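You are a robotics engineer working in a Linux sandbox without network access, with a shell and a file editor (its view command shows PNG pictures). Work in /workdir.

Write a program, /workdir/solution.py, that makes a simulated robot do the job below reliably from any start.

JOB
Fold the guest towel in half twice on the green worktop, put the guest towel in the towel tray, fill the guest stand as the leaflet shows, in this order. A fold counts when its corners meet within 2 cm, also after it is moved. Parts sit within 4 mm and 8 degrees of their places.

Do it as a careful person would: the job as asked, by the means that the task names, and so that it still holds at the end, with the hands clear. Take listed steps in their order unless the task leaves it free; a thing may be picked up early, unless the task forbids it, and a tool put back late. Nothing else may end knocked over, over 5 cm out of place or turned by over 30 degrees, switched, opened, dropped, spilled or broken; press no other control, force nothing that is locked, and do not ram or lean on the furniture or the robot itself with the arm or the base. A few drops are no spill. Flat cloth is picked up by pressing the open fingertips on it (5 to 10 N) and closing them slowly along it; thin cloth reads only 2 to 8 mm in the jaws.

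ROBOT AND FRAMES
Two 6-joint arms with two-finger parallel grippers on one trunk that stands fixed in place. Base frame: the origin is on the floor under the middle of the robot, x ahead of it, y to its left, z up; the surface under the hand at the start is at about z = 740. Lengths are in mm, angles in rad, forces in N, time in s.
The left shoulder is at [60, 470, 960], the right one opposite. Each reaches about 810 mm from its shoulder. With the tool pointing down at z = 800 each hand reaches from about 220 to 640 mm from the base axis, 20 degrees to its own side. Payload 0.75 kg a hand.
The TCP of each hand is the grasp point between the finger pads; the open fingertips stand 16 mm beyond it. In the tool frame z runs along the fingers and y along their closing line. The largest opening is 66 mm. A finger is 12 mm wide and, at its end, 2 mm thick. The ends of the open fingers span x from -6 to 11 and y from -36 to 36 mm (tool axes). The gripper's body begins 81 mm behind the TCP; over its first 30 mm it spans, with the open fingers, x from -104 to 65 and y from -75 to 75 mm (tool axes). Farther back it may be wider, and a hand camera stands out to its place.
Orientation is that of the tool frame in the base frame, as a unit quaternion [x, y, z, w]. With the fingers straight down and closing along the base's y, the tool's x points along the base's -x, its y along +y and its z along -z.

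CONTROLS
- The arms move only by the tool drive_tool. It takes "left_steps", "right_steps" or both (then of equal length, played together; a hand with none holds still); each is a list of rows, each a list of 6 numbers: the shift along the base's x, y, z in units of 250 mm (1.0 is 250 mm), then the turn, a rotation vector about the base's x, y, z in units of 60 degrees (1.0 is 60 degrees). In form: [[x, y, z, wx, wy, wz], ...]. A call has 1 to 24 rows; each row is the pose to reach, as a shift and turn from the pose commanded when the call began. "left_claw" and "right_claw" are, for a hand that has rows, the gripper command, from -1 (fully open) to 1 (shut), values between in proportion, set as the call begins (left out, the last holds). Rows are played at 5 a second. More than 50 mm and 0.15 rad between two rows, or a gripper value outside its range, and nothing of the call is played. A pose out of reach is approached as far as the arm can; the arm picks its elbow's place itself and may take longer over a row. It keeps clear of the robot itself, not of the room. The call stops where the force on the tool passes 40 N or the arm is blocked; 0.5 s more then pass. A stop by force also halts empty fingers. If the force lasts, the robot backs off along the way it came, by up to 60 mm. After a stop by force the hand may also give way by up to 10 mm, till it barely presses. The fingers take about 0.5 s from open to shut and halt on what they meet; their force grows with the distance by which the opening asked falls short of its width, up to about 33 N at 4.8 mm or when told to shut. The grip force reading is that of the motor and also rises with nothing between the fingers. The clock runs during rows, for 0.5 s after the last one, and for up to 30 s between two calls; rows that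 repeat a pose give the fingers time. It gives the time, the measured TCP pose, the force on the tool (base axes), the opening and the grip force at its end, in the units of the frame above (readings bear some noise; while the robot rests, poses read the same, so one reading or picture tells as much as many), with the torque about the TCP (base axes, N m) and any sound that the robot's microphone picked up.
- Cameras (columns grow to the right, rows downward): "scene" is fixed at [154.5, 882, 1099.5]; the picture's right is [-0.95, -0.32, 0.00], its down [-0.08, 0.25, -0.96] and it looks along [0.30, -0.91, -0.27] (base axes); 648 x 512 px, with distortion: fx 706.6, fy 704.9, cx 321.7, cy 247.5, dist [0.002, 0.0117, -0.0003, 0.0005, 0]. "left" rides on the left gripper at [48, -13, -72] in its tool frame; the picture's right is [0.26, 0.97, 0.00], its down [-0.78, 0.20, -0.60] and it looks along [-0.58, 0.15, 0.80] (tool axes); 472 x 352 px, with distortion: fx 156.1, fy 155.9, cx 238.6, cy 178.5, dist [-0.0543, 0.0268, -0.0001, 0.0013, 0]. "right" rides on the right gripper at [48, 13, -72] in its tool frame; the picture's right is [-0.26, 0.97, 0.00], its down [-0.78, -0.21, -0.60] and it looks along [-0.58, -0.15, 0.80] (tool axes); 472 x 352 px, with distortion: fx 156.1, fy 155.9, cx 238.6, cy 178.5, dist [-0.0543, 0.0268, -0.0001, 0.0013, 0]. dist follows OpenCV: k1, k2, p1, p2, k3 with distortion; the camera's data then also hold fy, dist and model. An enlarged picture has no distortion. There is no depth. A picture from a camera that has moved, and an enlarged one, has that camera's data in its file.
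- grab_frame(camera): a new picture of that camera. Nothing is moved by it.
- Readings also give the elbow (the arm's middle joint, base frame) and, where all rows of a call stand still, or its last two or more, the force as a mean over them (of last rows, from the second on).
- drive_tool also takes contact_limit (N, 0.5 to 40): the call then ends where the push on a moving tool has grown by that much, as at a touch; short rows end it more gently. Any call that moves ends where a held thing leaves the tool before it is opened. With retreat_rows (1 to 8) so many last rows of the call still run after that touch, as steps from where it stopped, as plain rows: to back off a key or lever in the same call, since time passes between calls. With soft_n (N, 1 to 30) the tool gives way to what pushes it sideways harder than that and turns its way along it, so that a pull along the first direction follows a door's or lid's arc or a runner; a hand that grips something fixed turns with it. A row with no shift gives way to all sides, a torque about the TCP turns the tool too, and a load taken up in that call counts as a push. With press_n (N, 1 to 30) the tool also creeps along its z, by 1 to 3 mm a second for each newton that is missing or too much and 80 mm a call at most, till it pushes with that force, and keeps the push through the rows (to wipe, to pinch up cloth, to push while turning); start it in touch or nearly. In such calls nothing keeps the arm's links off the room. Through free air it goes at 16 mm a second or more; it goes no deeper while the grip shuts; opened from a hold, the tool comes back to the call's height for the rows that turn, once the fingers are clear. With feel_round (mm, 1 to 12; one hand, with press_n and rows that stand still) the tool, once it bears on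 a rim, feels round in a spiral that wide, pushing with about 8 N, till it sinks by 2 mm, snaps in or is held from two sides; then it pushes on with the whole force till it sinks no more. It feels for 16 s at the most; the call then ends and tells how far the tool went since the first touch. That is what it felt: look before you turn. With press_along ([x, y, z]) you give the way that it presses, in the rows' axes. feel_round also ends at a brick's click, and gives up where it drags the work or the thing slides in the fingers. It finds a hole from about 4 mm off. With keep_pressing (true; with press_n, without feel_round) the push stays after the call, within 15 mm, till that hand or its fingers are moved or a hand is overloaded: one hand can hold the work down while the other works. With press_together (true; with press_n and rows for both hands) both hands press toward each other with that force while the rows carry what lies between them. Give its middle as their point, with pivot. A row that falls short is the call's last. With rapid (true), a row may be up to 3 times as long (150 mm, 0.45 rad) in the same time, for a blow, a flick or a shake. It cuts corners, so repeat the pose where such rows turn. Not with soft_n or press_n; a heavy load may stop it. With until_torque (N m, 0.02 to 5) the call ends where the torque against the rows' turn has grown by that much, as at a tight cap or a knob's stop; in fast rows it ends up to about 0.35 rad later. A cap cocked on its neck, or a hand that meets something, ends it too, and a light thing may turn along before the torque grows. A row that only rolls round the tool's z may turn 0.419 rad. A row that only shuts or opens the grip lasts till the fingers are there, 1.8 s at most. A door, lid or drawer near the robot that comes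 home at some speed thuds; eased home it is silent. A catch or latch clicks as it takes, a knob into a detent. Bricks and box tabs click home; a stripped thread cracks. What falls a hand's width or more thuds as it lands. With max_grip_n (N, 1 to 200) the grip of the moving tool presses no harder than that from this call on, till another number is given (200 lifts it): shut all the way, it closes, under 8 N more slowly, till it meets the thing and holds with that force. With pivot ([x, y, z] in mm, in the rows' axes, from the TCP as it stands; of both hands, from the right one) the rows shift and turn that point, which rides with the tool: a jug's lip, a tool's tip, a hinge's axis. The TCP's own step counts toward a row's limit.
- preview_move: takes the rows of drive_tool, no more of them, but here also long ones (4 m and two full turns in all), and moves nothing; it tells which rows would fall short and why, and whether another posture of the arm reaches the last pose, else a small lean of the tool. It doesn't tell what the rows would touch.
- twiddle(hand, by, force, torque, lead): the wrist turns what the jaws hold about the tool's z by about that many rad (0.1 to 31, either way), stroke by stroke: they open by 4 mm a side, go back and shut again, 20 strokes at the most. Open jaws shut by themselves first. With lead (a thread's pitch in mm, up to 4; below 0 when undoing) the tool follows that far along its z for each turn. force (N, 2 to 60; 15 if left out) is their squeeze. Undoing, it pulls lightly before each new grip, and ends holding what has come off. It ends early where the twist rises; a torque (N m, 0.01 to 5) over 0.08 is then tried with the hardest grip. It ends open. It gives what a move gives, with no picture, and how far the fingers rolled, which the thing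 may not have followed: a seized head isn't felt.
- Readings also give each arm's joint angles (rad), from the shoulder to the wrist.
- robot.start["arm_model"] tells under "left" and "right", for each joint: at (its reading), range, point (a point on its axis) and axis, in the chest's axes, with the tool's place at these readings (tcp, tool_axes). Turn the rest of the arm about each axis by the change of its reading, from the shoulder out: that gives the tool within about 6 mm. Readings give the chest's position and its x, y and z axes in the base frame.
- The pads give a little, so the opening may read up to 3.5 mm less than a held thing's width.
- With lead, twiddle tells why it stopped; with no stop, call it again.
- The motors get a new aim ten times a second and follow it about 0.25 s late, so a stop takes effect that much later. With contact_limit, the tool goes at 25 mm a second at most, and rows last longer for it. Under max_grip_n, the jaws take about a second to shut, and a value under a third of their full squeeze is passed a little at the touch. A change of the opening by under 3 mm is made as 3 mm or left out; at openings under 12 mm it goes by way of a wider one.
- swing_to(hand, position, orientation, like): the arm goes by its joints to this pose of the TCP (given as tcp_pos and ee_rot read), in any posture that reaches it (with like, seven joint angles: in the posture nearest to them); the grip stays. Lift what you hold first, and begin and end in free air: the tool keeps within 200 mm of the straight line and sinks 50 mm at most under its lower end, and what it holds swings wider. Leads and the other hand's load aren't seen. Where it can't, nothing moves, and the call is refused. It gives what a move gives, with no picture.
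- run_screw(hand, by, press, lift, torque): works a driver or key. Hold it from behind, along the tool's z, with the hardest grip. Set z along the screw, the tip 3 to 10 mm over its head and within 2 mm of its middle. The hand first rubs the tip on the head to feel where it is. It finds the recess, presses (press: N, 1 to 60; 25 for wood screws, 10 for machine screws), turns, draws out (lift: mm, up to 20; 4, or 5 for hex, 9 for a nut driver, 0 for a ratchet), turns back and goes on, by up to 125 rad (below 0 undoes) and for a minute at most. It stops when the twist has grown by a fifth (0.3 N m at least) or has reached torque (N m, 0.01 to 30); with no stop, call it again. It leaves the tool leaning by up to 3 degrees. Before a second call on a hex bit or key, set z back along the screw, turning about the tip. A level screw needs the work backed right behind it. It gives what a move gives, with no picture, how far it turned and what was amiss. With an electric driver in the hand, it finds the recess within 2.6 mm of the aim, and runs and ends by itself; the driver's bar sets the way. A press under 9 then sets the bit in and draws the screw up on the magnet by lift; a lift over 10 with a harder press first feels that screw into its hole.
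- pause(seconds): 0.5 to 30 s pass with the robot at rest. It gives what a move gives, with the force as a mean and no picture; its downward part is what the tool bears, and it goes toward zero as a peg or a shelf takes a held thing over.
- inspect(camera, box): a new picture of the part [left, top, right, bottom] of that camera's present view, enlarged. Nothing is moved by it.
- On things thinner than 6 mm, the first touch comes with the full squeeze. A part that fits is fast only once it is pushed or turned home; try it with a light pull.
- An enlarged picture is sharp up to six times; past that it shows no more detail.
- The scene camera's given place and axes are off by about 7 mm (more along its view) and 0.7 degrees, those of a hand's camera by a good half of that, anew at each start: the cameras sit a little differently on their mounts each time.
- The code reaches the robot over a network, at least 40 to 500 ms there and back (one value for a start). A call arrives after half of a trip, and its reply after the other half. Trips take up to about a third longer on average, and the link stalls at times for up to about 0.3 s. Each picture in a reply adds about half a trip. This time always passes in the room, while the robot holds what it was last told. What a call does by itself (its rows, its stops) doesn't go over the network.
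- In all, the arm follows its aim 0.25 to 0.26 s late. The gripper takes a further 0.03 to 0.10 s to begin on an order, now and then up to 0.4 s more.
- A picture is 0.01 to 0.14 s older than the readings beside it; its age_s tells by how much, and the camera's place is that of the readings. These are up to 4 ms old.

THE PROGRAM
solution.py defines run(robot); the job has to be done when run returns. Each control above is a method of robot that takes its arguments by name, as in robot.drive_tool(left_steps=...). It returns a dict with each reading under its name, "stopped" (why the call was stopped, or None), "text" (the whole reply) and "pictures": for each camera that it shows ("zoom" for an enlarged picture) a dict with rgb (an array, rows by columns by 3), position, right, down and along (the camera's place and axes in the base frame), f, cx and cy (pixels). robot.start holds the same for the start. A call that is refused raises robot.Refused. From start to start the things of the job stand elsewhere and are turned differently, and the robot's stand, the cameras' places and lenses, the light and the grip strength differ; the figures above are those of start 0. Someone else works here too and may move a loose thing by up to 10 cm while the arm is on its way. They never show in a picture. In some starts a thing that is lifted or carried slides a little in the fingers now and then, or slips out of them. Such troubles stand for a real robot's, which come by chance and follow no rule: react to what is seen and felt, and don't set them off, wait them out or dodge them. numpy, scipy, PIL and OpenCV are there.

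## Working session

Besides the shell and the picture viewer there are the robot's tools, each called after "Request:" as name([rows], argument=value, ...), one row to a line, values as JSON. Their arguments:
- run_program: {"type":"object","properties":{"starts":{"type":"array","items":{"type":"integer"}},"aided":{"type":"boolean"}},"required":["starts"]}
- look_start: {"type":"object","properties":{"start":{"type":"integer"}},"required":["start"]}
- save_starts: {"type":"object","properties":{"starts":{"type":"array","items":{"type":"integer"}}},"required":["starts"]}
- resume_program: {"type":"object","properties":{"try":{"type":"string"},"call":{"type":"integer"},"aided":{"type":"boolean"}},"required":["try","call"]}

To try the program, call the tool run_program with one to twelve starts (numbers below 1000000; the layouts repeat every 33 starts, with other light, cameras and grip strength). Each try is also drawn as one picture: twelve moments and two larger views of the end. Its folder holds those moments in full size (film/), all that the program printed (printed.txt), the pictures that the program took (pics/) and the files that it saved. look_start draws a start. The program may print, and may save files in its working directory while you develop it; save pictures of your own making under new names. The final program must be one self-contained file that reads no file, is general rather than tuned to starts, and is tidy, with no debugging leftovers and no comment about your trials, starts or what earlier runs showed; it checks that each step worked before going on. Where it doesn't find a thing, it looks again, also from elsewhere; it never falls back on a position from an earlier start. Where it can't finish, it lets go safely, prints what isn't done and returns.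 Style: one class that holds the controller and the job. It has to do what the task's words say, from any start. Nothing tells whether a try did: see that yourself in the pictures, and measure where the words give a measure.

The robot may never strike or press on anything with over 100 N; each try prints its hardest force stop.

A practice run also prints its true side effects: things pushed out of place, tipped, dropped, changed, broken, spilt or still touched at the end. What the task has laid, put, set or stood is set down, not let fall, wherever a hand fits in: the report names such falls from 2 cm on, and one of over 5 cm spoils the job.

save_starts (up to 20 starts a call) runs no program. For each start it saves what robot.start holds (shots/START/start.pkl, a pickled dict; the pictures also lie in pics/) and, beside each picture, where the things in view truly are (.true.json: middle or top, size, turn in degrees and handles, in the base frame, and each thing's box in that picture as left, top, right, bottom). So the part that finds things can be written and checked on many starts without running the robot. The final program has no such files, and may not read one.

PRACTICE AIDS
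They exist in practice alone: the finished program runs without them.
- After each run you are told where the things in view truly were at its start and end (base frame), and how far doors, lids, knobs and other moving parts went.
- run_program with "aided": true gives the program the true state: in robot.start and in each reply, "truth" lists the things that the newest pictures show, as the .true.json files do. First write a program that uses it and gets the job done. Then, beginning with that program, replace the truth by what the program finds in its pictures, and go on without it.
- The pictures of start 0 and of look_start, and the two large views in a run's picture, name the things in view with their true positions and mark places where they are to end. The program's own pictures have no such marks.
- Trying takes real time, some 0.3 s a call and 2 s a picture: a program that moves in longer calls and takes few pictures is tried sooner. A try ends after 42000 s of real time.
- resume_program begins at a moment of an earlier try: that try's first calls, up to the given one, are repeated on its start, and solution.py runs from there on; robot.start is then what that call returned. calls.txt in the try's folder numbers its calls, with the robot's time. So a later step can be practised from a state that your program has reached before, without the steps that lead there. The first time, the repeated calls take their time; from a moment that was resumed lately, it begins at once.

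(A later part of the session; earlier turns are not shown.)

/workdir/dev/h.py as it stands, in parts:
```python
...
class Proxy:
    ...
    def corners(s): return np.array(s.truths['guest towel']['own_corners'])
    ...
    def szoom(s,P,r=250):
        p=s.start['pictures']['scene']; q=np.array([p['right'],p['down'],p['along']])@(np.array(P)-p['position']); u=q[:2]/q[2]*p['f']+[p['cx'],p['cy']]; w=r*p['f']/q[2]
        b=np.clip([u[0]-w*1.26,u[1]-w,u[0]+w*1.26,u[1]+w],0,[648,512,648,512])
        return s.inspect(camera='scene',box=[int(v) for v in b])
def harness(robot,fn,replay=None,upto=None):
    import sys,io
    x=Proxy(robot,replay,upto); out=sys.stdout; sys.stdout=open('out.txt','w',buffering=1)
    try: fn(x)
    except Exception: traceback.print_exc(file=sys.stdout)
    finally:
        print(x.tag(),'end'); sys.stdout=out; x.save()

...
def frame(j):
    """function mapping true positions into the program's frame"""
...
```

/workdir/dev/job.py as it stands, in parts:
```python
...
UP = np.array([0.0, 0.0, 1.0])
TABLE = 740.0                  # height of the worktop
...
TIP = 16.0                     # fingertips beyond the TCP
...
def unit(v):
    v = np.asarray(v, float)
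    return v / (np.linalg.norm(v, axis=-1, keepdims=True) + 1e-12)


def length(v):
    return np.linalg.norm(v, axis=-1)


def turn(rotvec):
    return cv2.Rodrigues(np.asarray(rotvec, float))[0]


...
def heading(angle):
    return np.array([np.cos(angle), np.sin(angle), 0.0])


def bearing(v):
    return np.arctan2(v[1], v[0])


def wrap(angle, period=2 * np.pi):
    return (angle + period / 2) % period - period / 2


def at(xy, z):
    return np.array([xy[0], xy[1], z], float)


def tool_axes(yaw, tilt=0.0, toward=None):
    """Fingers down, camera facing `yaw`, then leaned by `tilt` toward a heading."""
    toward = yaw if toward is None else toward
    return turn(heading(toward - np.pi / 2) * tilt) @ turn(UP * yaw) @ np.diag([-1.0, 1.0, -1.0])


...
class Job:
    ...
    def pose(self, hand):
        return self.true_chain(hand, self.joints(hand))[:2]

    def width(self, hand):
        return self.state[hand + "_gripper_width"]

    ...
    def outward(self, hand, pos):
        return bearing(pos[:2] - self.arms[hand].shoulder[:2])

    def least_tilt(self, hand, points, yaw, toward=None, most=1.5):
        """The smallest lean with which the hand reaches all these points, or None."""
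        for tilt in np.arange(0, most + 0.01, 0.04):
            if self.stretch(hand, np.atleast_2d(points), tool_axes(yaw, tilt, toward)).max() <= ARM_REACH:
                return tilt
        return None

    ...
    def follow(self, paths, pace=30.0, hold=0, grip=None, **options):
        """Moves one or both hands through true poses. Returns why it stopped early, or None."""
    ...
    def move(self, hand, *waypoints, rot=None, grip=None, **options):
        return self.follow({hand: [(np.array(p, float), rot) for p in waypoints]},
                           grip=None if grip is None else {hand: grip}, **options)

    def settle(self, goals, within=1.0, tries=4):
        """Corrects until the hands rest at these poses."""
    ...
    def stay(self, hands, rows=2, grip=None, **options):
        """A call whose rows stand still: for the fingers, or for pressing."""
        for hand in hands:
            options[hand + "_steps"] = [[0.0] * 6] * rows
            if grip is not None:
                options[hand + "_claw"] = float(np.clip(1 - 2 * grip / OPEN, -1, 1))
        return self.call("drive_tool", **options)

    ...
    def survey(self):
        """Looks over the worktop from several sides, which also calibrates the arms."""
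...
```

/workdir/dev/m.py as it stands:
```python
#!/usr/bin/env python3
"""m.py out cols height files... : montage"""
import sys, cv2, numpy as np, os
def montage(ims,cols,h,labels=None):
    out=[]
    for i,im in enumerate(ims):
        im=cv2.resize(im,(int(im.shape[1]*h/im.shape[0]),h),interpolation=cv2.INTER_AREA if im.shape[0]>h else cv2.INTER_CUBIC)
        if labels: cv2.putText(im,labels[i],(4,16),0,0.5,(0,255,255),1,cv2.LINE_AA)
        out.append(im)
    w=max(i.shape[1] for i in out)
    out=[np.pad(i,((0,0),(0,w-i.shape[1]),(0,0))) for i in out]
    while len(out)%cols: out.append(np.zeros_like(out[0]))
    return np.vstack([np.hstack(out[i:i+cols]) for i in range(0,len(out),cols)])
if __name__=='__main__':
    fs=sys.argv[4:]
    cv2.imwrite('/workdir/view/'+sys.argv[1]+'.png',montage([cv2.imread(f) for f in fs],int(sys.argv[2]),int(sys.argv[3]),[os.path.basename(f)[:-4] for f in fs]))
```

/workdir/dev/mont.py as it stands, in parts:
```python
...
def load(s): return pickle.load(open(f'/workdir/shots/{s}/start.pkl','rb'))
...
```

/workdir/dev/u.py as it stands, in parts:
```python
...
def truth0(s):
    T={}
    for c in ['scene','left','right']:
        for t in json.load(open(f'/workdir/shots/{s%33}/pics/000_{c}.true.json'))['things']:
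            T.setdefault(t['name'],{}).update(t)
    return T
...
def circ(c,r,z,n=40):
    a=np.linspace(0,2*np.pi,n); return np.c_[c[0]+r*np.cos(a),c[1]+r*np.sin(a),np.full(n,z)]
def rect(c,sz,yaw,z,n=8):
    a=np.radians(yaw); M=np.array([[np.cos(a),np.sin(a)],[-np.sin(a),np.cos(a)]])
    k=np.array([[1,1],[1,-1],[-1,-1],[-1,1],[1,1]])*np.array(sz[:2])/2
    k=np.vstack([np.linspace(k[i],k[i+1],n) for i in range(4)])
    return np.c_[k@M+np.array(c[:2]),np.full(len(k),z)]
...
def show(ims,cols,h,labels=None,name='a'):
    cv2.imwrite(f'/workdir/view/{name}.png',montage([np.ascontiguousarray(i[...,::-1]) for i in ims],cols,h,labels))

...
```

```bash
cd /workdir && cat dev/build.sh dev/h.py dev/u.py dev/tl.py; diff dev/t3.py dev/tl.py
```

```text
#!/bin/bash
# build.sh experiment.py [replay upto]
cd /workdir; cat src/[0-8]*.py > dev/job.py
( cat src/[0-8]*.py; echo; echo; cat dev/$1; echo "
def run(robot):
    import sys; sys.path.insert(0,'/workdir/dev'); import h
    h.harness(robot,exp,${2:+'$2'}${2:+,}$3)" ) > solution.py
python3 -c "import ast;ast.parse(open('/workdir/solution.py').read())"
"""dev harness: logging proxy, replay and truth helpers"""
import pickle, time, glob, os, numpy as np, cv2, traceback
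np.set_printoptions(suppress=True,precision=1,linewidth=220)
def strip(r):
    r=dict(r); r['pictures']={c:dict({k:v for k,v in p.items() if k!='rgb'},png=cv2.imencode('.png',p['rgb'])[1]) for c,p in r.get('pictures',{}).items()}
    return r
def unstrip(r):
    r=dict(r); r['pictures']={c:(dict(p,rgb=cv2.imdecode(p['png'],1)) if 'png' in p else p) for c,p in r.get('pictures',{}).items()}
    return r
class EndOfLog(BaseException): pass
def rundir(n):
    a,_,b=str(n).partition('_')
    return glob.glob(f'/workdir/runs/{int(a):03d}_start{b or chr(42)}')[0]
class Proxy:
    def __init__(s,robot,replay=None,upto=None):
        s.live=robot; s.log=[]; s.old=[]; s.t0=time.time(); s.state=None
        s.Refused=robot.Refused if robot is not None else RuntimeError
        if replay:
            st,log=pickle.load(open(rundir(replay)+'/log.pkl','rb')); s.start=unstrip(st); s.old=log[:upto]
        else: s.start=robot.start
        s.last=s.state=s.start; s.truths={}; s.note(s.start)
    def note(s,r):
        for t in r.get('truth',[]): s.truths.setdefault(t['name'],{}).update(t)
    def __getattr__(s,name):
        def f(**k):
            n=len(s.log)
            if n<len(s.old):
                if s.old[n][0]!=name: print('REPLAY DIVERGED at',n+1,s.old[n][0],name); raise EndOfLog
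                r=unstrip(s.old[n][2]); k=s.old[n][1]
            elif s.live is None: raise EndOfLog
            else: r=getattr(s.live,name)(**k)
            if 'clock' in r: s.state=r
            s.last=r; s.note(r)
            s.log.append((name,k,strip(r),None,{a:b for a,b in s.state.items() if a not in('pictures','truth','text')}))
            if r.get('stopped'): print('  STOP',n+1,r['stopped'][:150])
            return r
        return f
    def save(s): pickle.dump((strip(s.start),s.log),open('log.pkl','wb'))
    def tag(s): return '[%d t%.0f r%.0f]'%(len(s.log),s.state['clock'],time.time()-s.t0)
    def corners(s): return np.array(s.truths['guest towel']['own_corners'])
    def tw(s,tag=''):
        t=s.truths['guest towel']; print(s.tag(),tag,'towel',np.array(t['own_corners']).astype(int).tolist(),t['lies_open'],{k:v for k,v in t.items() if k not in('own_corners','lies_open','name','corners','centre','top_z','box')} or '')
        return s.corners()
    def szoom(s,P,r=250):
        p=s.start['pictures']['scene']; q=np.array([p['right'],p['down'],p['along']])@(np.array(P)-p['position']); u=q[:2]/q[2]*p['f']+[p['cx'],p['cy']]; w=r*p['f']/q[2]
        b=np.clip([u[0]-w*1.26,u[1]-w,u[0]+w*1.26,u[1]+w],0,[648,512,648,512])
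        return s.inspect(camera='scene',box=[int(v) for v in b])
def harness(robot,fn,replay=None,upto=None):
    import sys,io
    x=Proxy(robot,replay,upto); out=sys.stdout; sys.stdout=open('out.txt','w',buffering=1)
    try: fn(x)
    except Exception: traceback.print_exc(file=sys.stdout)
    finally:
        print(x.tag(),'end'); sys.stdout=out; x.save()

NAME={'stand':'guest stand','tray':'towel tray','soap':'wrapped guest soap','tumbler':'guest tumbler'}
def frame(j):
    """function mapping true positions into the program's frame"""
    A=[];B=[]
    for n,t in j.things.items():
        tt=j.robot.truths.get(NAME.get(n,n))
        if t.known and tt: A.append(j.estimate[t.slots[:2]]); B.append(tt.get('centre',tt.get('top'))[:2])
    A=np.array(A);B=np.array(B); k=np.linalg.norm(A-B-np.median(A-B,0),axis=1)<10; A=A[k];B=B[k]
    a=A-A.mean(0); b=B-B.mean(0); th=np.arctan2((b[:,0]*a[:,1]-b[:,1]*a[:,0]).sum(),(a*b).sum())
    R=cv2.Rodrigues(np.array([0,0,th]))[0]
    return lambda P:(np.array(P,float)-np.r_[B.mean(0),0])@R.T+np.r_[A.mean(0),0]
import pickle, numpy as np, cv2, glob, json, sys
from scipy.spatial.transform import Rotation as Rot
from m import montage
np.set_printoptions(suppress=True,precision=2,linewidth=200)
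def rundir(n):
    a,_,b=str(n).partition('_')
    return glob.glob(f'/workdir/runs/{int(a):03d}_start{b or chr(42)}')[0]
from h import unstrip, rundir
np.set_printoptions(precision=2)
def loadlog(n):
    st,log=pickle.load(open(rundir(n)+'/log.pkl','rb')); return unstrip(st),[(l[0],l[1],unstrip(l[2]),l[3],l[4]) for l in log]
def pics(n):
    st,log=loadlog(n); out=[]
    for i,l in enumerate(log):
        for c,p in l[2].get('pictures',{}).items():
            out.append(dict(i=i+1,cam=l[1].get('camera',c),p=p,state=l[4],truth=l[2].get('truth')))
    return out
def truth0(s):
    T={}
    for c in ['scene','left','right']:
        for t in json.load(open(f'/workdir/shots/{s%33}/pics/000_{c}.true.json'))['things']:
            T.setdefault(t['name'],{}).update(t)
    return T
def proj(p,P,R=None,c=None):
    if R is None: R=np.array([p['right'],p['down'],p['along']]); c=p['position']
    q=(np.atleast_2d(P)-c)@R.T; z=np.maximum(q[:,2],1); x=q[:,0]/z; y=q[:,1]/z
    if 'dist' in p:
        k1,k2,p1,p2,k3=p['dist']; r=np.minimum(x*x+y*y,6); f=1+k1*r+k2*r*r+k3*r**3
        x,y=x*f+2*p1*x*y+p2*(r+2*x*x),y*f+p1*(r+2*y*y)+2*p2*x*y
    return np.c_[p['f']*x+p['cx'],p.get('fy',p['f'])*y+p['cy']]
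def circ(c,r,z,n=40):
    a=np.linspace(0,2*np.pi,n); return np.c_[c[0]+r*np.cos(a),c[1]+r*np.sin(a),np.full(n,z)]
def rect(c,sz,yaw,z,n=8):
    a=np.radians(yaw); M=np.array([[np.cos(a),np.sin(a)],[-np.sin(a),np.cos(a)]])
    k=np.array([[1,1],[1,-1],[-1,-1],[-1,1],[1,1]])*np.array(sz[:2])/2
    k=np.vstack([np.linspace(k[i],k[i+1],n) for i in range(4)])
    return np.c_[k@M+np.array(c[:2]),np.full(len(k),z)]
def wires(T):
    W=[]
    for n,t in T.items():
        if n in('guest towel','leaflet'): continue
        if n=='green worktop': W.append(rect(t['top'],t['size'],t['yaw'],740,40)); continue
        if n=='towel tray':
            W.append(rect(t.get('top',t.get('centre')),[210,270],t['yaw'],765)); continue
        if n in('guest stand','wrapped guest soap'): W.append(rect(t['centre'],t['size'],t['yaw'],t['foot_top_z'][1]))
        else: W.append(circ(t['centre'],t['size'][0]/2,t['foot_top_z'][1]))
    return W
def draw(im,p,W,col=(255,0,255),R=None,c=None,s=1):
    for w in W: cv2.polylines(im,[np.round(np.clip((proj(p,w,R,c)+.5)*s-.5,-3000,3000)*8).astype(np.int32)],False,col,1,cv2.LINE_AA,3)
    return im
def show(ims,cols,h,labels=None,name='a'):
    cv2.imwrite(f'/workdir/view/{name}.png',montage([np.ascontiguousarray(i[...,::-1]) for i in ims],cols,h,labels))

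def film(run,sel=None,cols=5,h=300,mark=True,name='a'):
    ims=[];lab=[]
    for r in ([run] if isinstance(run,(str,int)) else run):
      for k,q in enumerate(pics(r)):
        if sel is not None and not (sel(q) if callable(sel) else q['i'] in sel): continue
        im=q['p']['rgb'].copy(); t=[t for t in q['truth'] or [] if t['name']=='guest towel']
        if t and mark:
            for k,uv in enumerate(proj(q['p'],np.array(t[0]['own_corners']))):
                if np.abs(uv).max()<2000: cv2.circle(im,tuple(uv.astype(int)),3,(0,255,255),1); cv2.putText(im,str(k),tuple(uv.astype(int)+4),0,0.6,(0,255,255),2)
        ims.append(im); lab.append(f"{r}:{q['i']}")
    show(ims,cols,h,lab,name)
def st(j,h,tag=''):
    p,R=j.pose(h); print(j.robot.tag(),tag,h,p,'F',j.state[h+'_contact_force'],'w',j.width(h),j.state[h+'_gripper_force'])
def lean(j,h,p,yaw=None,mn=0):
    o=j.outward(h,p); yaw=o if yaw is None else yaw
    t=j.least_tilt(h,p,yaw,o)
    return tool_axes(yaw,max(mn,1.2 if t is None else t),o)
def intool(j,h,r=90):
    return {k:((c-j.pose(h)[0])@j.pose(h)[1]).round(0).tolist() for k,c in enumerate(j.F(j.robot.corners())) if length(c-j.pose(h)[0])<r}
def pinch(j,h,p,yaw,opening=44,zoom=False):
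    x=j.robot; p=at(p,TABLE)
    t=j.least_tilt(h,p+UP*60,yaw); R=tool_axes(yaw,t)
    tcp=p-TIP*R[:,2]+UP*6*np.sin(t)
    j.follow({h:[(tcp+UP*90,lean(j,h,tcp+UP*90,yaw,t)),(tcp+UP*35,R)]},grip={h:opening}); 
    j.move(h,tcp+UP*14,rot=R,hold=1); j.settle({h:(tcp+UP*14,R)},1.5); 
    rel=lambda:(j.pose(h)[0]-tcp)@turn(UP*yaw)
    j.move(h,tcp+UP*4,rot=R,hold=1,pace=5)
    opt=dict(press_n=7,press_along=[0,0,-1]); j.stay([h],7,**opt); a=rel()
    if zoom: x.inspect(camera=h,box=[120,60,356,236])
    j.stay([h],2,grip=0,**opt); b=rel()
    j.move(h,tcp+UP*50,rot=R,hold=1,pace=15); 
    print(x.tag(),'pinch tilt %.2f'%t,a,b,'w',j.width(h),intool(j,h))
    return j.width(h)>0.8
def first(j):
    x=j.robot
    for k in range(3):
        c=j.F(x.corners()); b=unit(at(unit(c[1]-c[2])+unit(c[3]-c[2])*2,0)); p=c[2]+b*27; o=j.outward('right',p)
        yaw=o+wrap(bearing(b)+np.pi/2-o,np.pi)
        if j.least_tilt('right',at(p,800),yaw,most=0.6) is None: yaw=o+np.clip(yaw-o,-.6,.6); p=p+b*5
        if pinch(j,'right',p,yaw): return yaw
30,41d29
< def exp(x):
<     import h as H
<     j=Job(x); j.survey(); j.F=H.frame(j); c=j.F(x.tw())
<     j.move('left',[250,300,1020],rot=tool_axes(-0.5,0.3),pace=45)
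<     yaw=first(j); mid=c.mean(0); top=at(mid,1215); o=j.outward('right',top)
<     j.follow({'right':[(at(c[2]*.7+mid*.3,860),lean(j,'right',at(c[2],860),yaw)),(at(mid,1050),lean(j,'right',at(mid,1050),o,0.6)),(top,tool_axes(o,1.3))]},hold=3)
<     ol=j.outward('left',top); 
<     for da in (0,0.8,-0.8):
<         j.move('right',top,rot=tool_axes(o+da,1.3),hold=6)
<         if da==0: j.move('left',at(top-heading(ol)*230,1010),rot=tool_axes(ol,1.1),grip=66,hold=2)
<         x.grab_frame(camera='left'); x.szoom(at(top,1000),260)
<         P=j.pose('right')[0]; print(x.tag(),'hang',da,((j.F(x.corners())-P)@turn(UP*(o+da))).round(0).tolist(),'left sees from',np.degrees(ol-o-da).round())
```

View /workdir/start0/pics/000_scene.png

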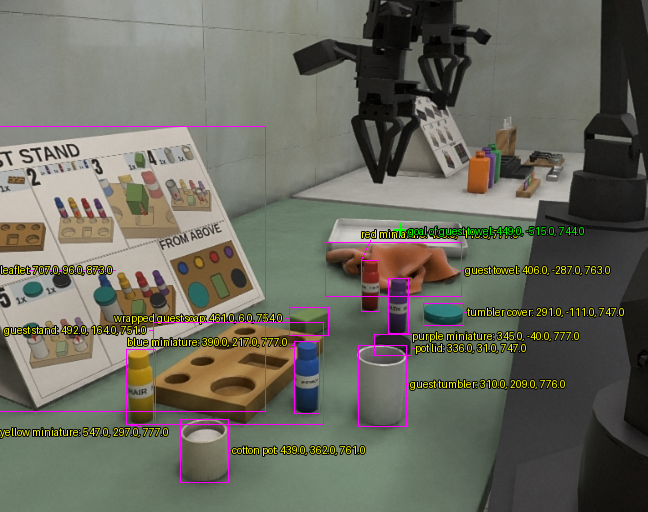

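```bash
cd /workdir && cat runs/010_*/out.txt; python3 -c "
import json
for c in ['scene','left','right']:
    for t in json.load(open(f'shots/0/pics/000_{c}.true.json'))['things']:
        if 'towel' in t['name']: print(t)
"
```

```text
[18 t21 r31]  towel [[373, -38, 743], [450, -124, 743], [573, -151, 743], [384, -25, 770]] 0.24 
  STOP 25 stopped in row 4 (right hand): the held thing left the tool; the commanded pose is now the measured one
[25 t39 r77] pinch tilt 0.08 [ 1.1  0.1 -2. ] [ 1.9 -2.4 -1.9] w 0.0 {2: [0.0, -23.0, 48.0]}
[31 t53 r116] pinch tilt 0.08 [ 4.  -2.3 -1.6] [ 5.1 -6.4 -1.8] w 2.3 {2: [2.0, -5.0, 25.0]}
[37 t63 r160] hang 0 [[28.0, -5.0, -459.0], [-41.0, -37.0, -347.0], [21.0, -11.0, -14.0], [-29.0, 30.0, -224.0]] left sees from -101.0
[40 t67 r177] hang 0.8 [[23.0, -9.0, -459.0], [-50.0, -39.0, -343.0], [21.0, -11.0, -12.0], [-29.0, 32.0, -222.0]] left sees from -146.0
[44 t73 r201] hang -0.8 [[26.0, -0.0, -459.0], [-55.0, -24.0, -342.0], [23.0, -10.0, -3.0], [-24.0, 44.0, -230.0]] left sees from -55.0
[44 t73 r201] end
[25 t24 r36]  towel [[365, -78, 743], [445, -143, 743], [572, -131, 743], [358, -71, 789]] 0.24 
[36 t47 r98] pinch tilt 0.12 [ 0.6  1.1 -5.2] [ 1.4 -1.8 -5.2] w 2.2 {2: [-1.0, -10.0, 22.0]}
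[42 t57 r141] hang 0 [[47.0, 4.0, -457.0], [-37.0, -47.0, -342.0], [21.0, -13.0, -13.0], [40.0, 81.0, -222.0]] left sees from -101.0
[45 t61 r156] hang 0.8 [[49.0, 1.0, -454.0], [-46.0, -28.0, -338.0], [21.0, -13.0, -9.0], [62.0, 74.0, -219.0]] left sees from -147.0
[49 t66 r179] hang -0.8 [[46.0, 5.0, -459.0], [-45.0, -48.0, -341.0], [22.0, -11.0, -2.0], [41.0, 79.0, -230.0]] left sees from -55.0
[49 t66 r179] end
[18 t25 r36]  towel [[278, -198, 743], [363, -255, 743], [498, -218, 743], [274, -187, 797]] 0.23 
[26 t48 r94] pinch tilt 0.00 [ 1.8 -1.4  2.4] [ 2.5 -1.5  2.3] w 5.4 {2: [7.0, -8.0, 29.0]}
[32 t60 r146] hang 0 [[20.0, 15.0, -450.0], [110.0, 2.0, -338.0], [23.0, -12.0, -11.0], [-17.0, -54.0, -214.0]] left sees from -108.0
[35 t65 r165] hang 0.8 [[14.0, 12.0, -449.0], [104.0, 15.0, -338.0], [21.0, -11.0, -10.0], [-18.0, -57.0, -214.0]] left sees from -154.0
[39 t72 r199] hang -0.8 [[18.0, 12.0, -450.0], [107.0, 27.0, -339.0], [27.0, -11.0, -10.0], [1.0, -61.0, -213.0]] left sees from -62.0
[39 t72 r199] end
[33 t39 r69]  towel [[405, -172, 743], [499, -225, 743], [629, -200, 743], [415, -169, 800]] 0.23 
  STOP 43 stopped in row 4 (right hand): the held thing left the tool; the commanded pose is now the measured one
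[43 t59 r114] pinch tilt 0.28 [-1.8 -2.4  2.5] [-0.9 -1.3  2.5] w 0.0 {2: [7.0, -25.0, 50.0]}
[49 t74 r164] pinch tilt 0.28 [ 0.1 -0.1  2.5] [0.9 1.  2.1] w 3.1 {2: [4.0, -8.0, 31.0]}
[55 t86 r219] hang 0 [[37.0, 0.0, -463.0], [-48.0, -51.0, -346.0], [20.0, -13.0, -11.0], [8.0, 73.0, -229.0]] left sees from -90.0
[58 t90 r236] hang 0.8 [[39.0, -4.0, -464.0], [-50.0, -58.0, -344.0], [15.0, -16.0, -7.0], [27.0, 75.0, -238.0]] left sees from -136.0
  STOP 59 stopped in row 7 (right hand): the held thing left the tool; the commanded pose is now the measured one
[61 t94 r249] hang -0.8 [[-7.0, 16.0, -471.0], [51.0, -58.0, -469.0], [-55.0, 68.0, -426.0], [-61.0, 61.0, -457.0]] left sees from -44.0
[61 t94 r249] end
{'name': 'guest towel', 'centre': [406.0, -287.0, 763.0], 'corners': [[295.0, -329.0, 743.0], [534.0, -352.0, 743.0], [540.0, -322.0, 758.0], [363.0, -184.0, 745.0]], 'top_z': 800.0, 'own_corners': [[317.0, -277.0, 743.0], [398.0, -348.0, 743.0], [534.0, -352.0, 743.0], [334.0, -262.0, 794.0]], 'lies_open': 0.23, 'box': [325, 242, 461, 296]}
{'name': 'towel tray', 'top': [449.0, -515.0, 744.0], 'size': [202.0, 262.0], 'yaw': -78.0}
{'name': 'guest towel', 'centre': [406.0, -287.0, 763.0], 'corners': [[295.0, -329.0, 743.0], [534.0, -352.0, 743.0], [540.0, -322.0, 758.0], [363.0, -184.0, 745.0]], 'top_z': 800.0, 'own_corners': [[317.0, -277.0, 743.0], [398.0, -348.0, 743.0], [534.0, -352.0, 743.0], [334.0, -262.0, 794.0]], 'lies_open': 0.23, 'box': [-104, -60, 74, 134]}
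{'name': 'towel tray', 'top': [449.0, -515.0, 744.0], 'size': [202.0, 262.0], 'yaw': -78.0}
{'name': 'guest towel', 'centre': [406.0, -287.0, 763.0], 'corners': [[295.0, -329.0, 743.0], [534.0, -352.0, 743.0], [540.0, -322.0, 758.0], [363.0, -184.0, 745.0]], 'top_z': 800.0, 'own_corners': [[317.0, -277.0, 743.0], [398.0, -348.0, 743.0], [534.0, -352.0, 743.0], [334.0, -262.0, 794.0]], 'lies_open': 0.23, 'box': [169, 109, 240, 192]}
{'name': 'towel tray', 'top': [449.0, -515.0, 744.0], 'size': [202.0, 262.0], 'yaw': -78.0}
```

```bash
cd /workdir/dev && cat m.py; cat > lay.py <<'E'
from u import *
import sys
def layout(s,k=0.33):
    T=truth0(s); W,Hh=int(1500*k),int(820*k); im=np.full((Hh,W,3),255,np.uint8)
    f=lambda P:np.round(np.c_[(700-np.atleast_2d(P)[:,1])*k,(900-np.atleast_2d(P)[:,0])*k]).astype(np.int32)
    t=T['green worktop']; cv2.fillPoly(im,[f(rect(t['top'],t['size'],t['yaw'],740))],(200,230,200))
    for sy in(470,-470):
        cv2.polylines(im,[f(circ([60,sy],575,0,80))],False,(150,150,150)); cv2.polylines(im,[f(circ([60,sy],690,0,80))],False,(200,200,200))
    for n,t in T.items():
        if n=='green worktop': continue
        if n=='guest towel':
            cv2.fillPoly(im,[f(np.array(t['corners']))],(255,150,60))
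            for i,c in enumerate(f(np.array(t['own_corners']))): cv2.putText(im,str(i),tuple(c),0,0.35,(0,0,0))
        elif n=='towel tray': cv2.fillPoly(im,[f(rect(t['top'],[210,270],t['yaw'],765))],(170,170,170))
        elif n=='leaflet': cv2.polylines(im,[f(rect(t['centre'],t['size'],t['yaw'],765))],True,(0,0,0))
        elif n in('guest stand','wrapped guest soap'): cv2.fillPoly(im,[f(rect(t['centre'],t['size'],t['yaw'],0))],(150,110,50) if 'stand' in n else (90,160,0))
        else: cv2.fillPoly(im,[f(circ(t['centre'],t['size'][0]/2,0))],(200,0,0) if 'mini' in n else (0,0,200))
    return im
if __name__=='__main__':
    S=list(range(int(sys.argv[1]),int(sys.argv[2])))
    show([layout(s) for s in S],4,270,[str(s) for s in S])
E
python3 lay.py 0 20 && cp ../view/a.png ../view/b.png && python3 lay.py 20 33
```

```text
#!/usr/bin/env python3
"""m.py out cols height files... : montage"""
import sys, cv2, numpy as np, os
def montage(ims,cols,h,labels=None):
    out=[]
    for i,im in enumerate(ims):
        im=cv2.resize(im,(int(im.shape[1]*h/im.shape[0]),h),interpolation=cv2.INTER_AREA if im.shape[0]>h else cv2.INTER_CUBIC)
        if labels: cv2.putText(im,labels[i],(4,16),0,0.5,(0,255,255),1,cv2.LINE_AA)
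        out.append(im)
    w=max(i.shape[1] for i in out)
    out=[np.pad(i,((0,0),(0,w-i.shape[1]),(0,0))) for i in out]
    while len(out)%cols: out.append(np.zeros_like(out[0]))
    return np.vstack([np.hstack(out[i:i+cols]) for i in range(0,len(out),cols)])
if __name__=='__main__':
    fs=sys.argv[4:]
    cv2.imwrite('/workdir/view/'+sys.argv[1]+'.png',montage([cv2.imread(f) for f in fs],int(sys.argv[2]),int(sys.argv[3]),[os.path.basename(f)[:-4] for f in fs]))Traceback (most recent call last):
  File "/workdir/dev/lay.py", line 21, in <module>
    show([layout(s) for s in S],4,270,[str(s) for s in S])
          ~~~~~~^^^
  File "/workdir/dev/lay.py", line 6, in layout
    t=T['green worktop']; cv2.fillPoly(im,[f(rect(t['top'],t['size'],t['yaw'],740))],(200,230,200))
      ~^^^^^^^^^^^^^^^^^
KeyError: 'green worktop'
```

```bash
cd /workdir/dev && sed -i "s/    t=T\['green worktop'\]; cv2/    t=T.get('green worktop')\n    if t: cv2/" lay.py && python3 lay.py 0 20 && cp ../view/a.png ../view/b.png && python3 lay.py 20 33 && echo ok
```

```text
Traceback (most recent call last):
  File "/workdir/dev/lay.py", line 22, in <module>
    show([layout(s) for s in S],4,270,[str(s) for s in S])
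          ~~~~~~^^^
  File "/workdir/dev/lay.py", line 15, in layout
    elif n=='towel tray': cv2.fillPoly(im,[f(rect(t['top'],[210,270],t['yaw'],765))],(170,170,170))
                                                  ~^^^^^^^
KeyError: 'top'
```

```bash
cd /workdir/dev && sed -i "s/rect(t\['top'\],\[210,270\]/rect(t.get('top',t.get('centre')),[210,270]/" lay.py && python3 lay.py 0 20 && cp ../view/a.png ../view/b.png && python3 lay.py 20 33 && echo ok
```

```text
ok
```

View /workdir/view/b.png

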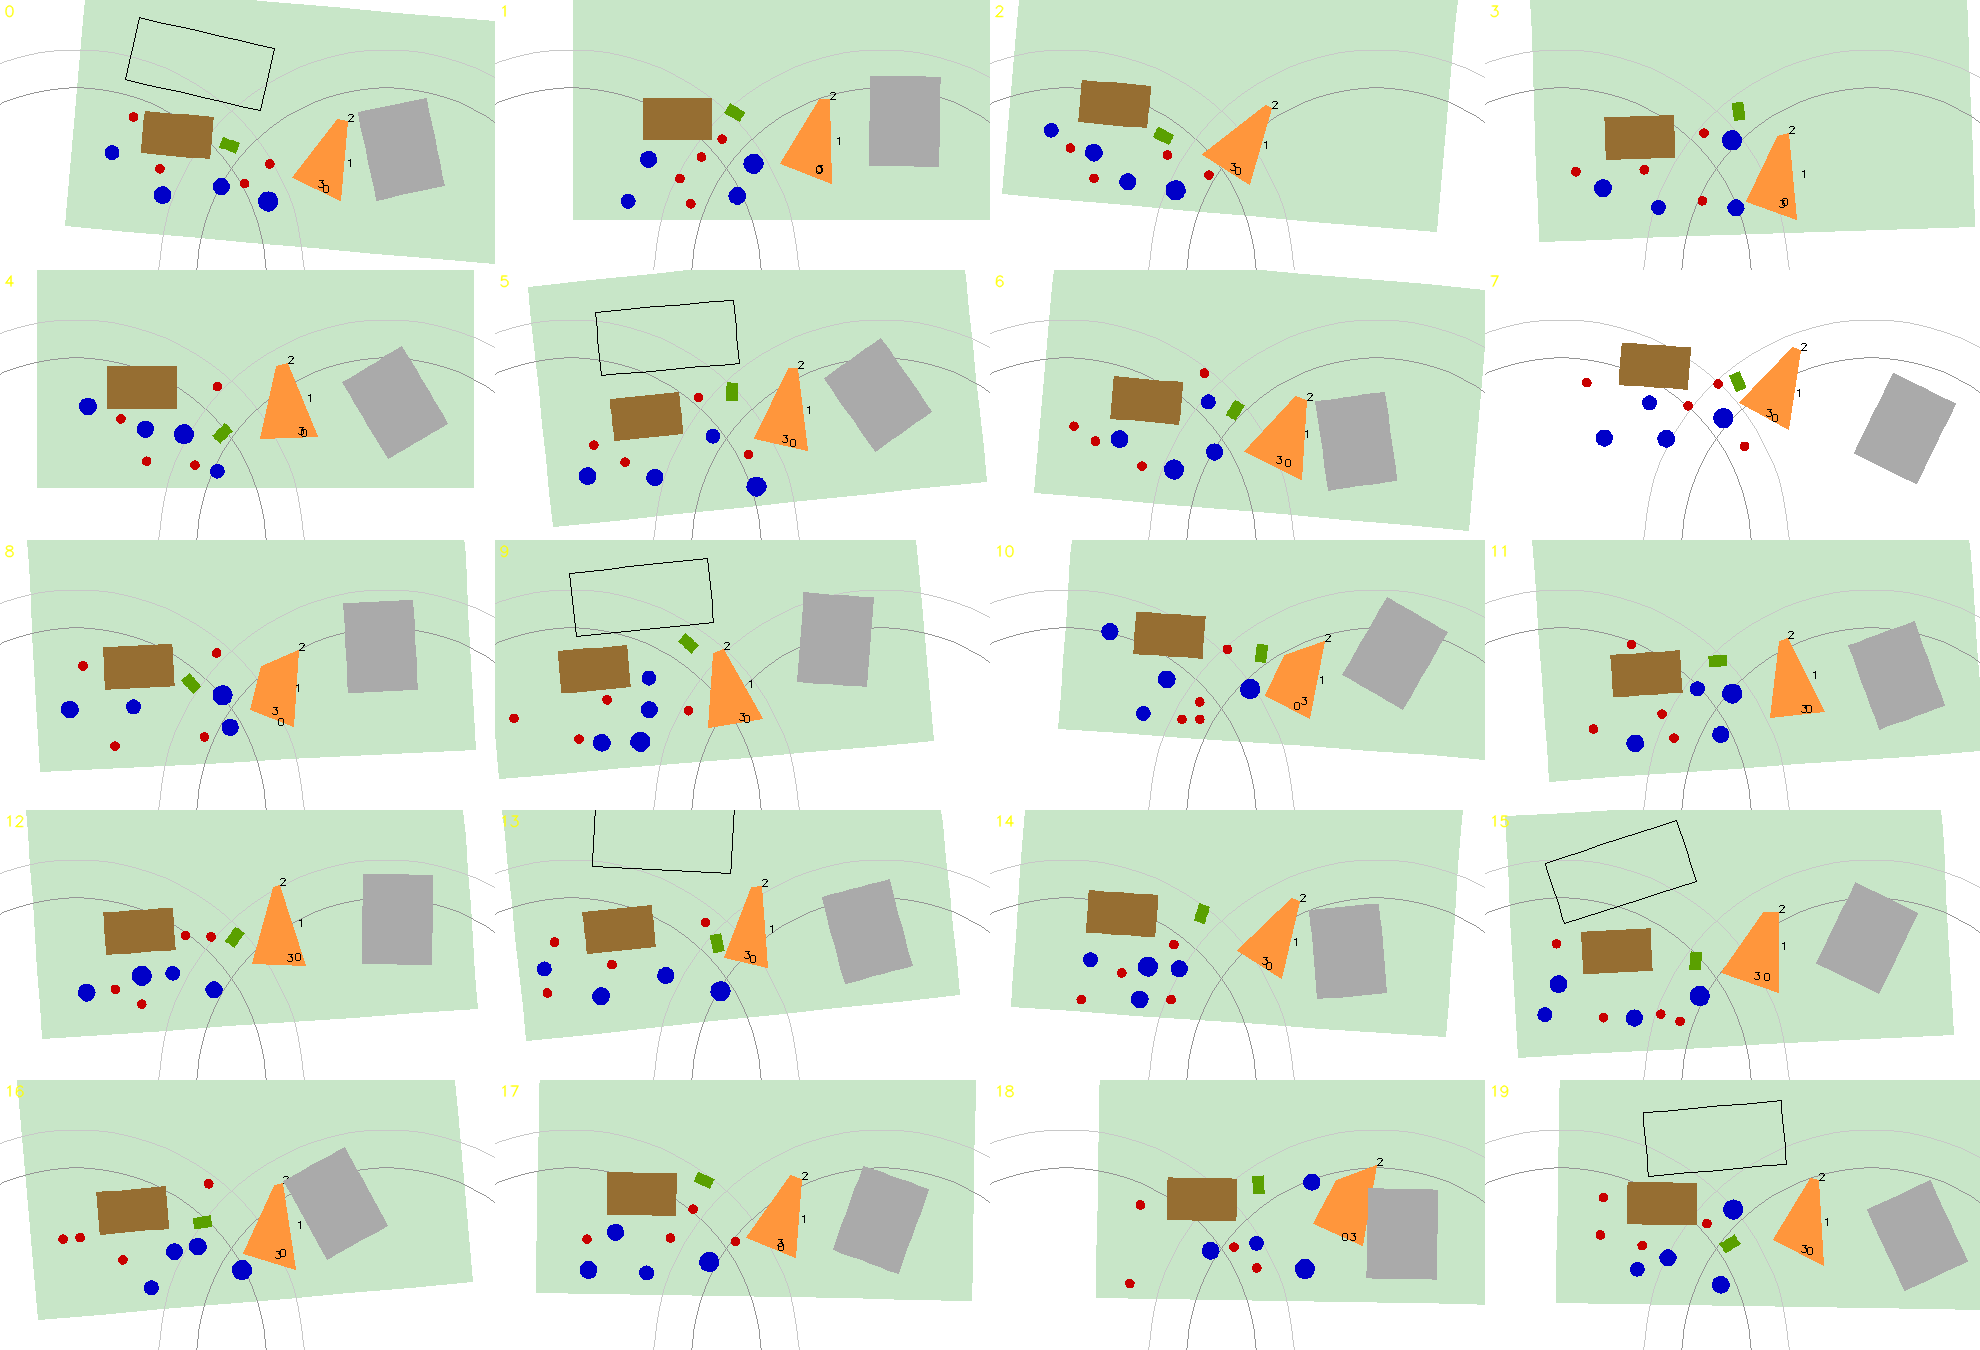

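View /workdir/view/a.png

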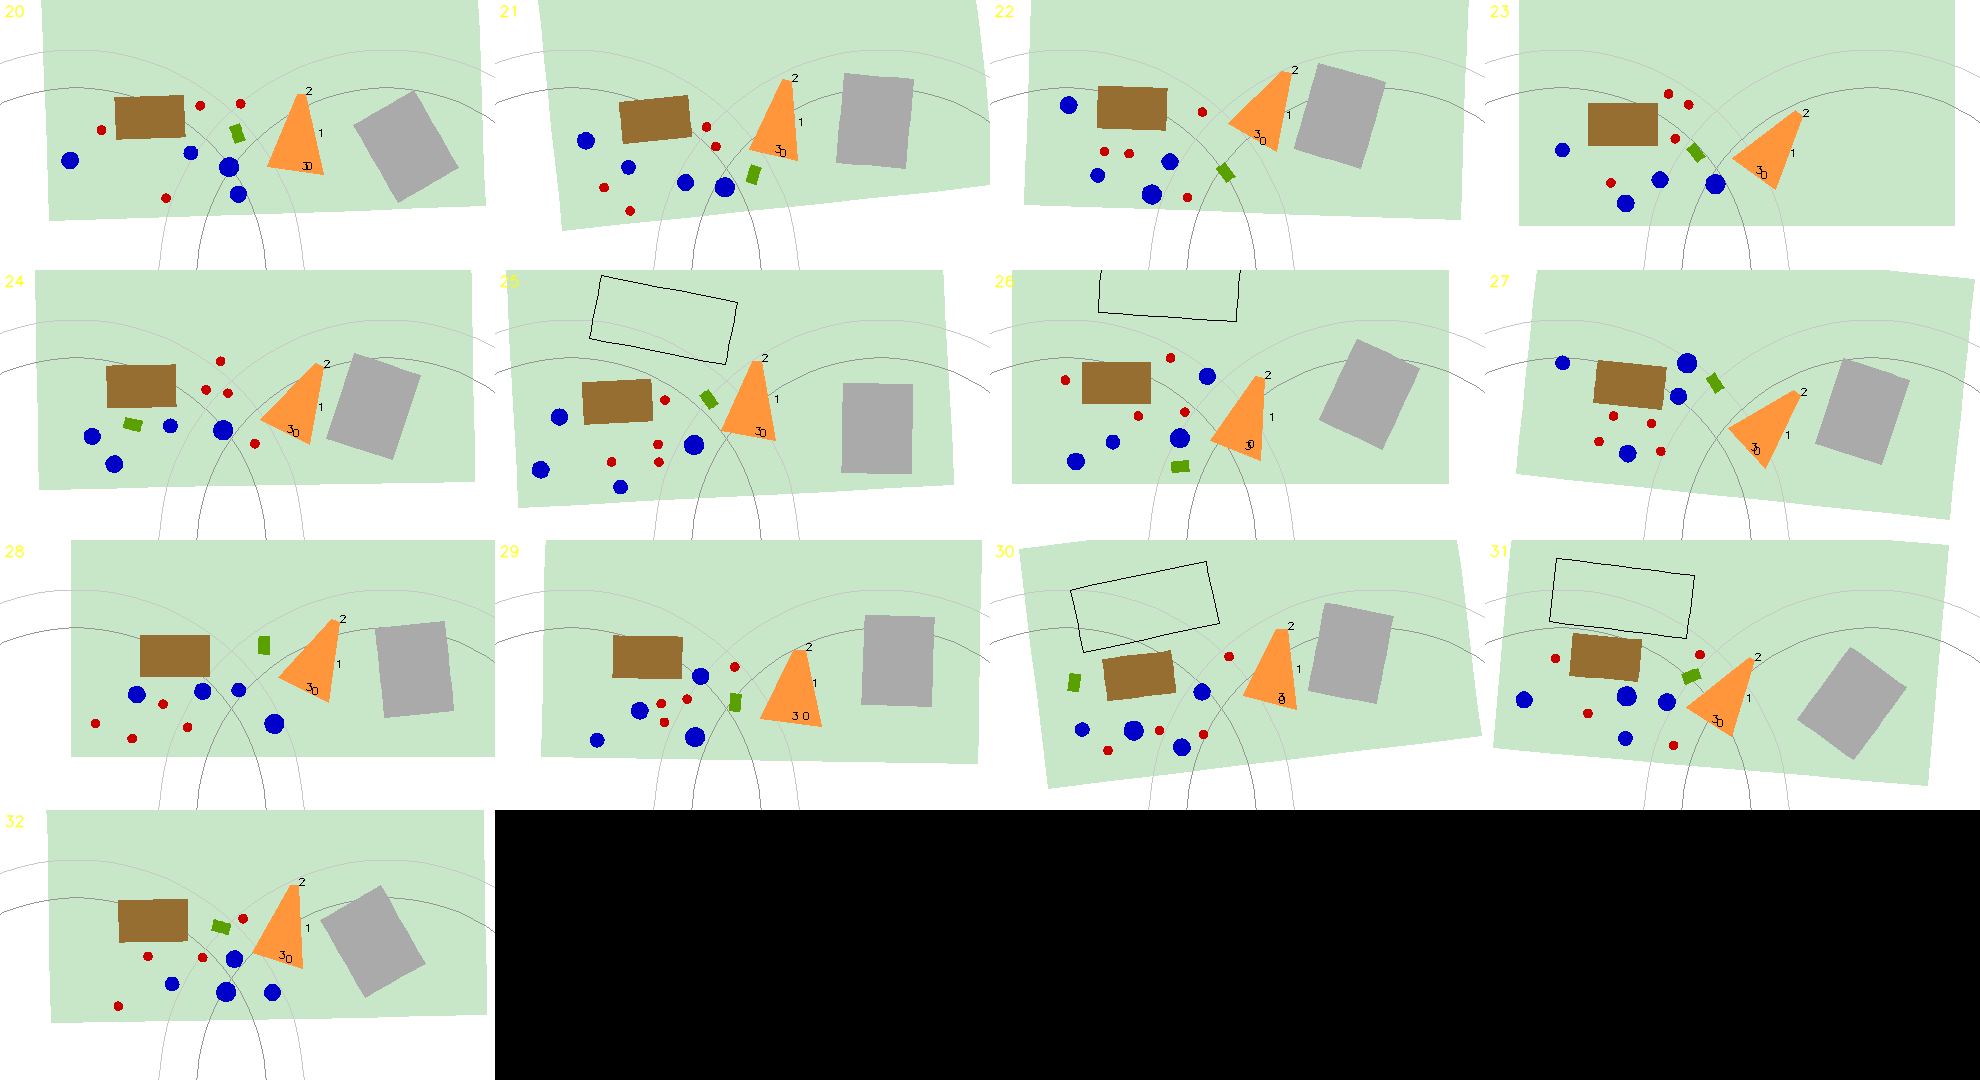

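```bash
cd /workdir/dev && cat > tl.py <<'E'
def st(j,h,tag=''):
    p,R=j.pose(h); print(j.robot.tag(),tag,h,p,'F',j.state[h+'_contact_force'],'w',j.width(h),j.state[h+'_gripper_force'])
def lean(j,h,p,yaw=None,mn=0):
    o=j.outward(h,p); yaw=o if yaw is None else yaw
    t=j.least_tilt(h,p,yaw,o)
    return tool_axes(yaw,max(mn,1.2 if t is None else t),o)
def C(j): return j.F(j.robot.corners())
def intool(j,h,r=90):
    return {k:((c-j.pose(h)[0])@j.pose(h)[1]).round(0).tolist() for k,c in enumerate(C(j)) if length(c-j.pose(h)[0])<r}
def pinch(j,h,p,yaw,opening=44,zoom=False,force=7,up=50):
    x=j.robot; p=at(p,TABLE)
    t=j.least_tilt(h,p+UP*40,yaw)
    if t is None: t=j.least_tilt(h,p+UP*40,yaw,yaw+np.pi); t=-t
    R=tool_axes(yaw,t)
    tcp=p-TIP*R[:,2]+UP*6*np.sin(abs(t))
    j.follow({h:[(tcp+UP*110,lean(j,h,tcp+UP*110,yaw,t)),(tcp+UP*35,R)]},grip={h:opening}); 
    j.move(h,tcp+UP*14,rot=R,hold=1); j.settle({h:(tcp+UP*14,R)},1.5); 
    rel=lambda:(j.pose(h)[0]-tcp)@turn(UP*yaw)
    j.move(h,tcp+UP*4,rot=R,hold=1,pace=5)
    opt=dict(press_n=force,press_along=[0,0,-1]); j.stay([h],7,**opt); a=rel()
    if zoom: x.inspect(camera=h,box=[120,60,356,236])
    j.stay([h],2,grip=0,**opt); b=rel()
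    j.move(h,tcp+UP*up,rot=R,hold=1,pace=15); 
    if zoom: x.inspect(camera=h,box=[120,60,356,236])
    print(x.tag(),h,'pinch tilt %.2f'%t,a,b,'w',j.width(h),intool(j,h))
    return j.width(h)>0.8
def first(j):
    x=j.robot
    for k in range(3):
        c=C(j); b=unit(at(unit(c[1]-c[2])+unit(c[3]-c[2])*2,0)); p=c[2]+b*27; o=j.outward('right',p)
        yaw=o+wrap(bearing(b)+np.pi/2-o,np.pi)
        if j.least_tilt('right',at(p,800),yaw,most=0.6) is None: yaw=o+np.clip(yaw-o,-.6,.6); p=p+b*5
        if pinch(j,'right',p,yaw): return yaw
def go(j,goals,mn=0,**k):
    """goals: hand -> list of (pos, yaw or None[, tilt])"""
    return j.follow({h:[(np.array(g[0],float),lean(j,h,np.array(g[0],float),g[1] if len(g)>1 else None,g[2] if len(g)>2 else mn)) for g in gs] for h,gs in goals.items()},**k)
def snap(j,tag,P=(380,-150,850),r=260,cams=()):
    x=j.robot; x.szoom(np.array(P),r)
    for c in cams: x.grab_frame(camera=c)
    print(x.tag(),tag,C(j).round(0).astype(int).tolist(),'L',j.pose('left')[0].round(0),j.width('left'),'R',j.pose('right')[0].round(0),j.width('right'))
def begin(x):
    import h as H
    j=Job(x); j.survey(); j.F=H.frame(j); return j
E
cat > t4.py <<'E'
def exp(x):
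    j=begin(x); c=C(j); mid=c.mean(0)
    go(j,{'left':[([300,250,1020],)]},pace=45)
    for d in ([-90,0],[-60,-110]):
        p=at(mid[:2]+d,900); yaw=bearing(mid-p)*0.7
        j.move('right',p,rot=tool_axes(yaw,0),hold=2,grip=66); x.grab_frame(camera='right')
    yaw=first(j)
    T=np.array([310,-90,TABLE]); way=unit([1,-0.7,0])
    go(j,{'right':[(at(c[2]*.7+mid*.3,860),yaw),(at(mid,1050),None,0.6),(at(mid,1230),None,1.0),(at(T,1230),None,1.0)]},hold=4)
    snap(j,'hang',at(T,1000))
    go(j,{'right':[(at(T,1190),None,1.0),(at(T+way*120,1100),None,.8),(at(T+way*260,980),None,.8)]},pace=20,hold=2)
    p=C(j)[0]; o=j.outward('left',p)
    j.move('left',at(p-heading(o)*90,920),rot=tool_axes(o,0.35),hold=2,grip=66)
    snap(j,'tail',cams=['left'])
    for k in range(3):
        p=C(j)[0]; b=unit(at(j.pose('right')[0]-p,0)); p=p+b*40
        if pinch(j,'left',p,j.outward('left',p),zoom=True): break
    c=C(j); L=np.array([420,70,1030.]); R=np.array([420,-350,1030.])
    go(j,{'left':[(at(c[0],900),),(L+[0,-40,0],None,.7)],'right':[(j.pose('right')[0]+[-30,0,30],None,.8),(R,0.6,.7)]},hold=3)
    snap(j,'diag',(420,-140,920))
    go(j,{'left':[(L,None,.7)],'right':[(R+[0,-10,0],0.6,.7)]},hold=3,pace=10)
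    snap(j,'diag2',(420,-140,920))
    R=R+[0,-10,0]
    path=[(60,-50),(20,-110),(-50,-170),(-130,-215)]
    go(j,{'left':[(L+[a,0,b],None,.6) for a,b in path],'right':[(R+[a,0,b],.6,.6) for a,b in path]},hold=2,pace=20)
    snap(j,'crown')
    j.stay(['right'],2,grip=66); p=j.pose('right')[0]
    j.move('right',p+[-20,-30,60]); j.move('right',[300,-220,980],rot=tool_axes(0.2,0),hold=2)
    snap(j,'crown2',cams=['right'])
E
cat > build.sh <<'E'
#!/bin/bash
# build.sh experiment.py [replay upto]
cd /workdir; cat src/[0-8]*.py > dev/job.py
( cat src/[0-8]*.py; echo; echo; cat dev/tl.py dev/$1; echo "
def run(robot):
    import sys; sys.path.insert(0,'/workdir/dev'); import h
    h.harness(robot,exp,${2:+'$2'}${2:+,}$3)" ) > solution.py
python3 -c "import ast;ast.parse(open('/workdir/solution.py').read())"
E
./build.sh t4.py
```

```text
(no output)
```

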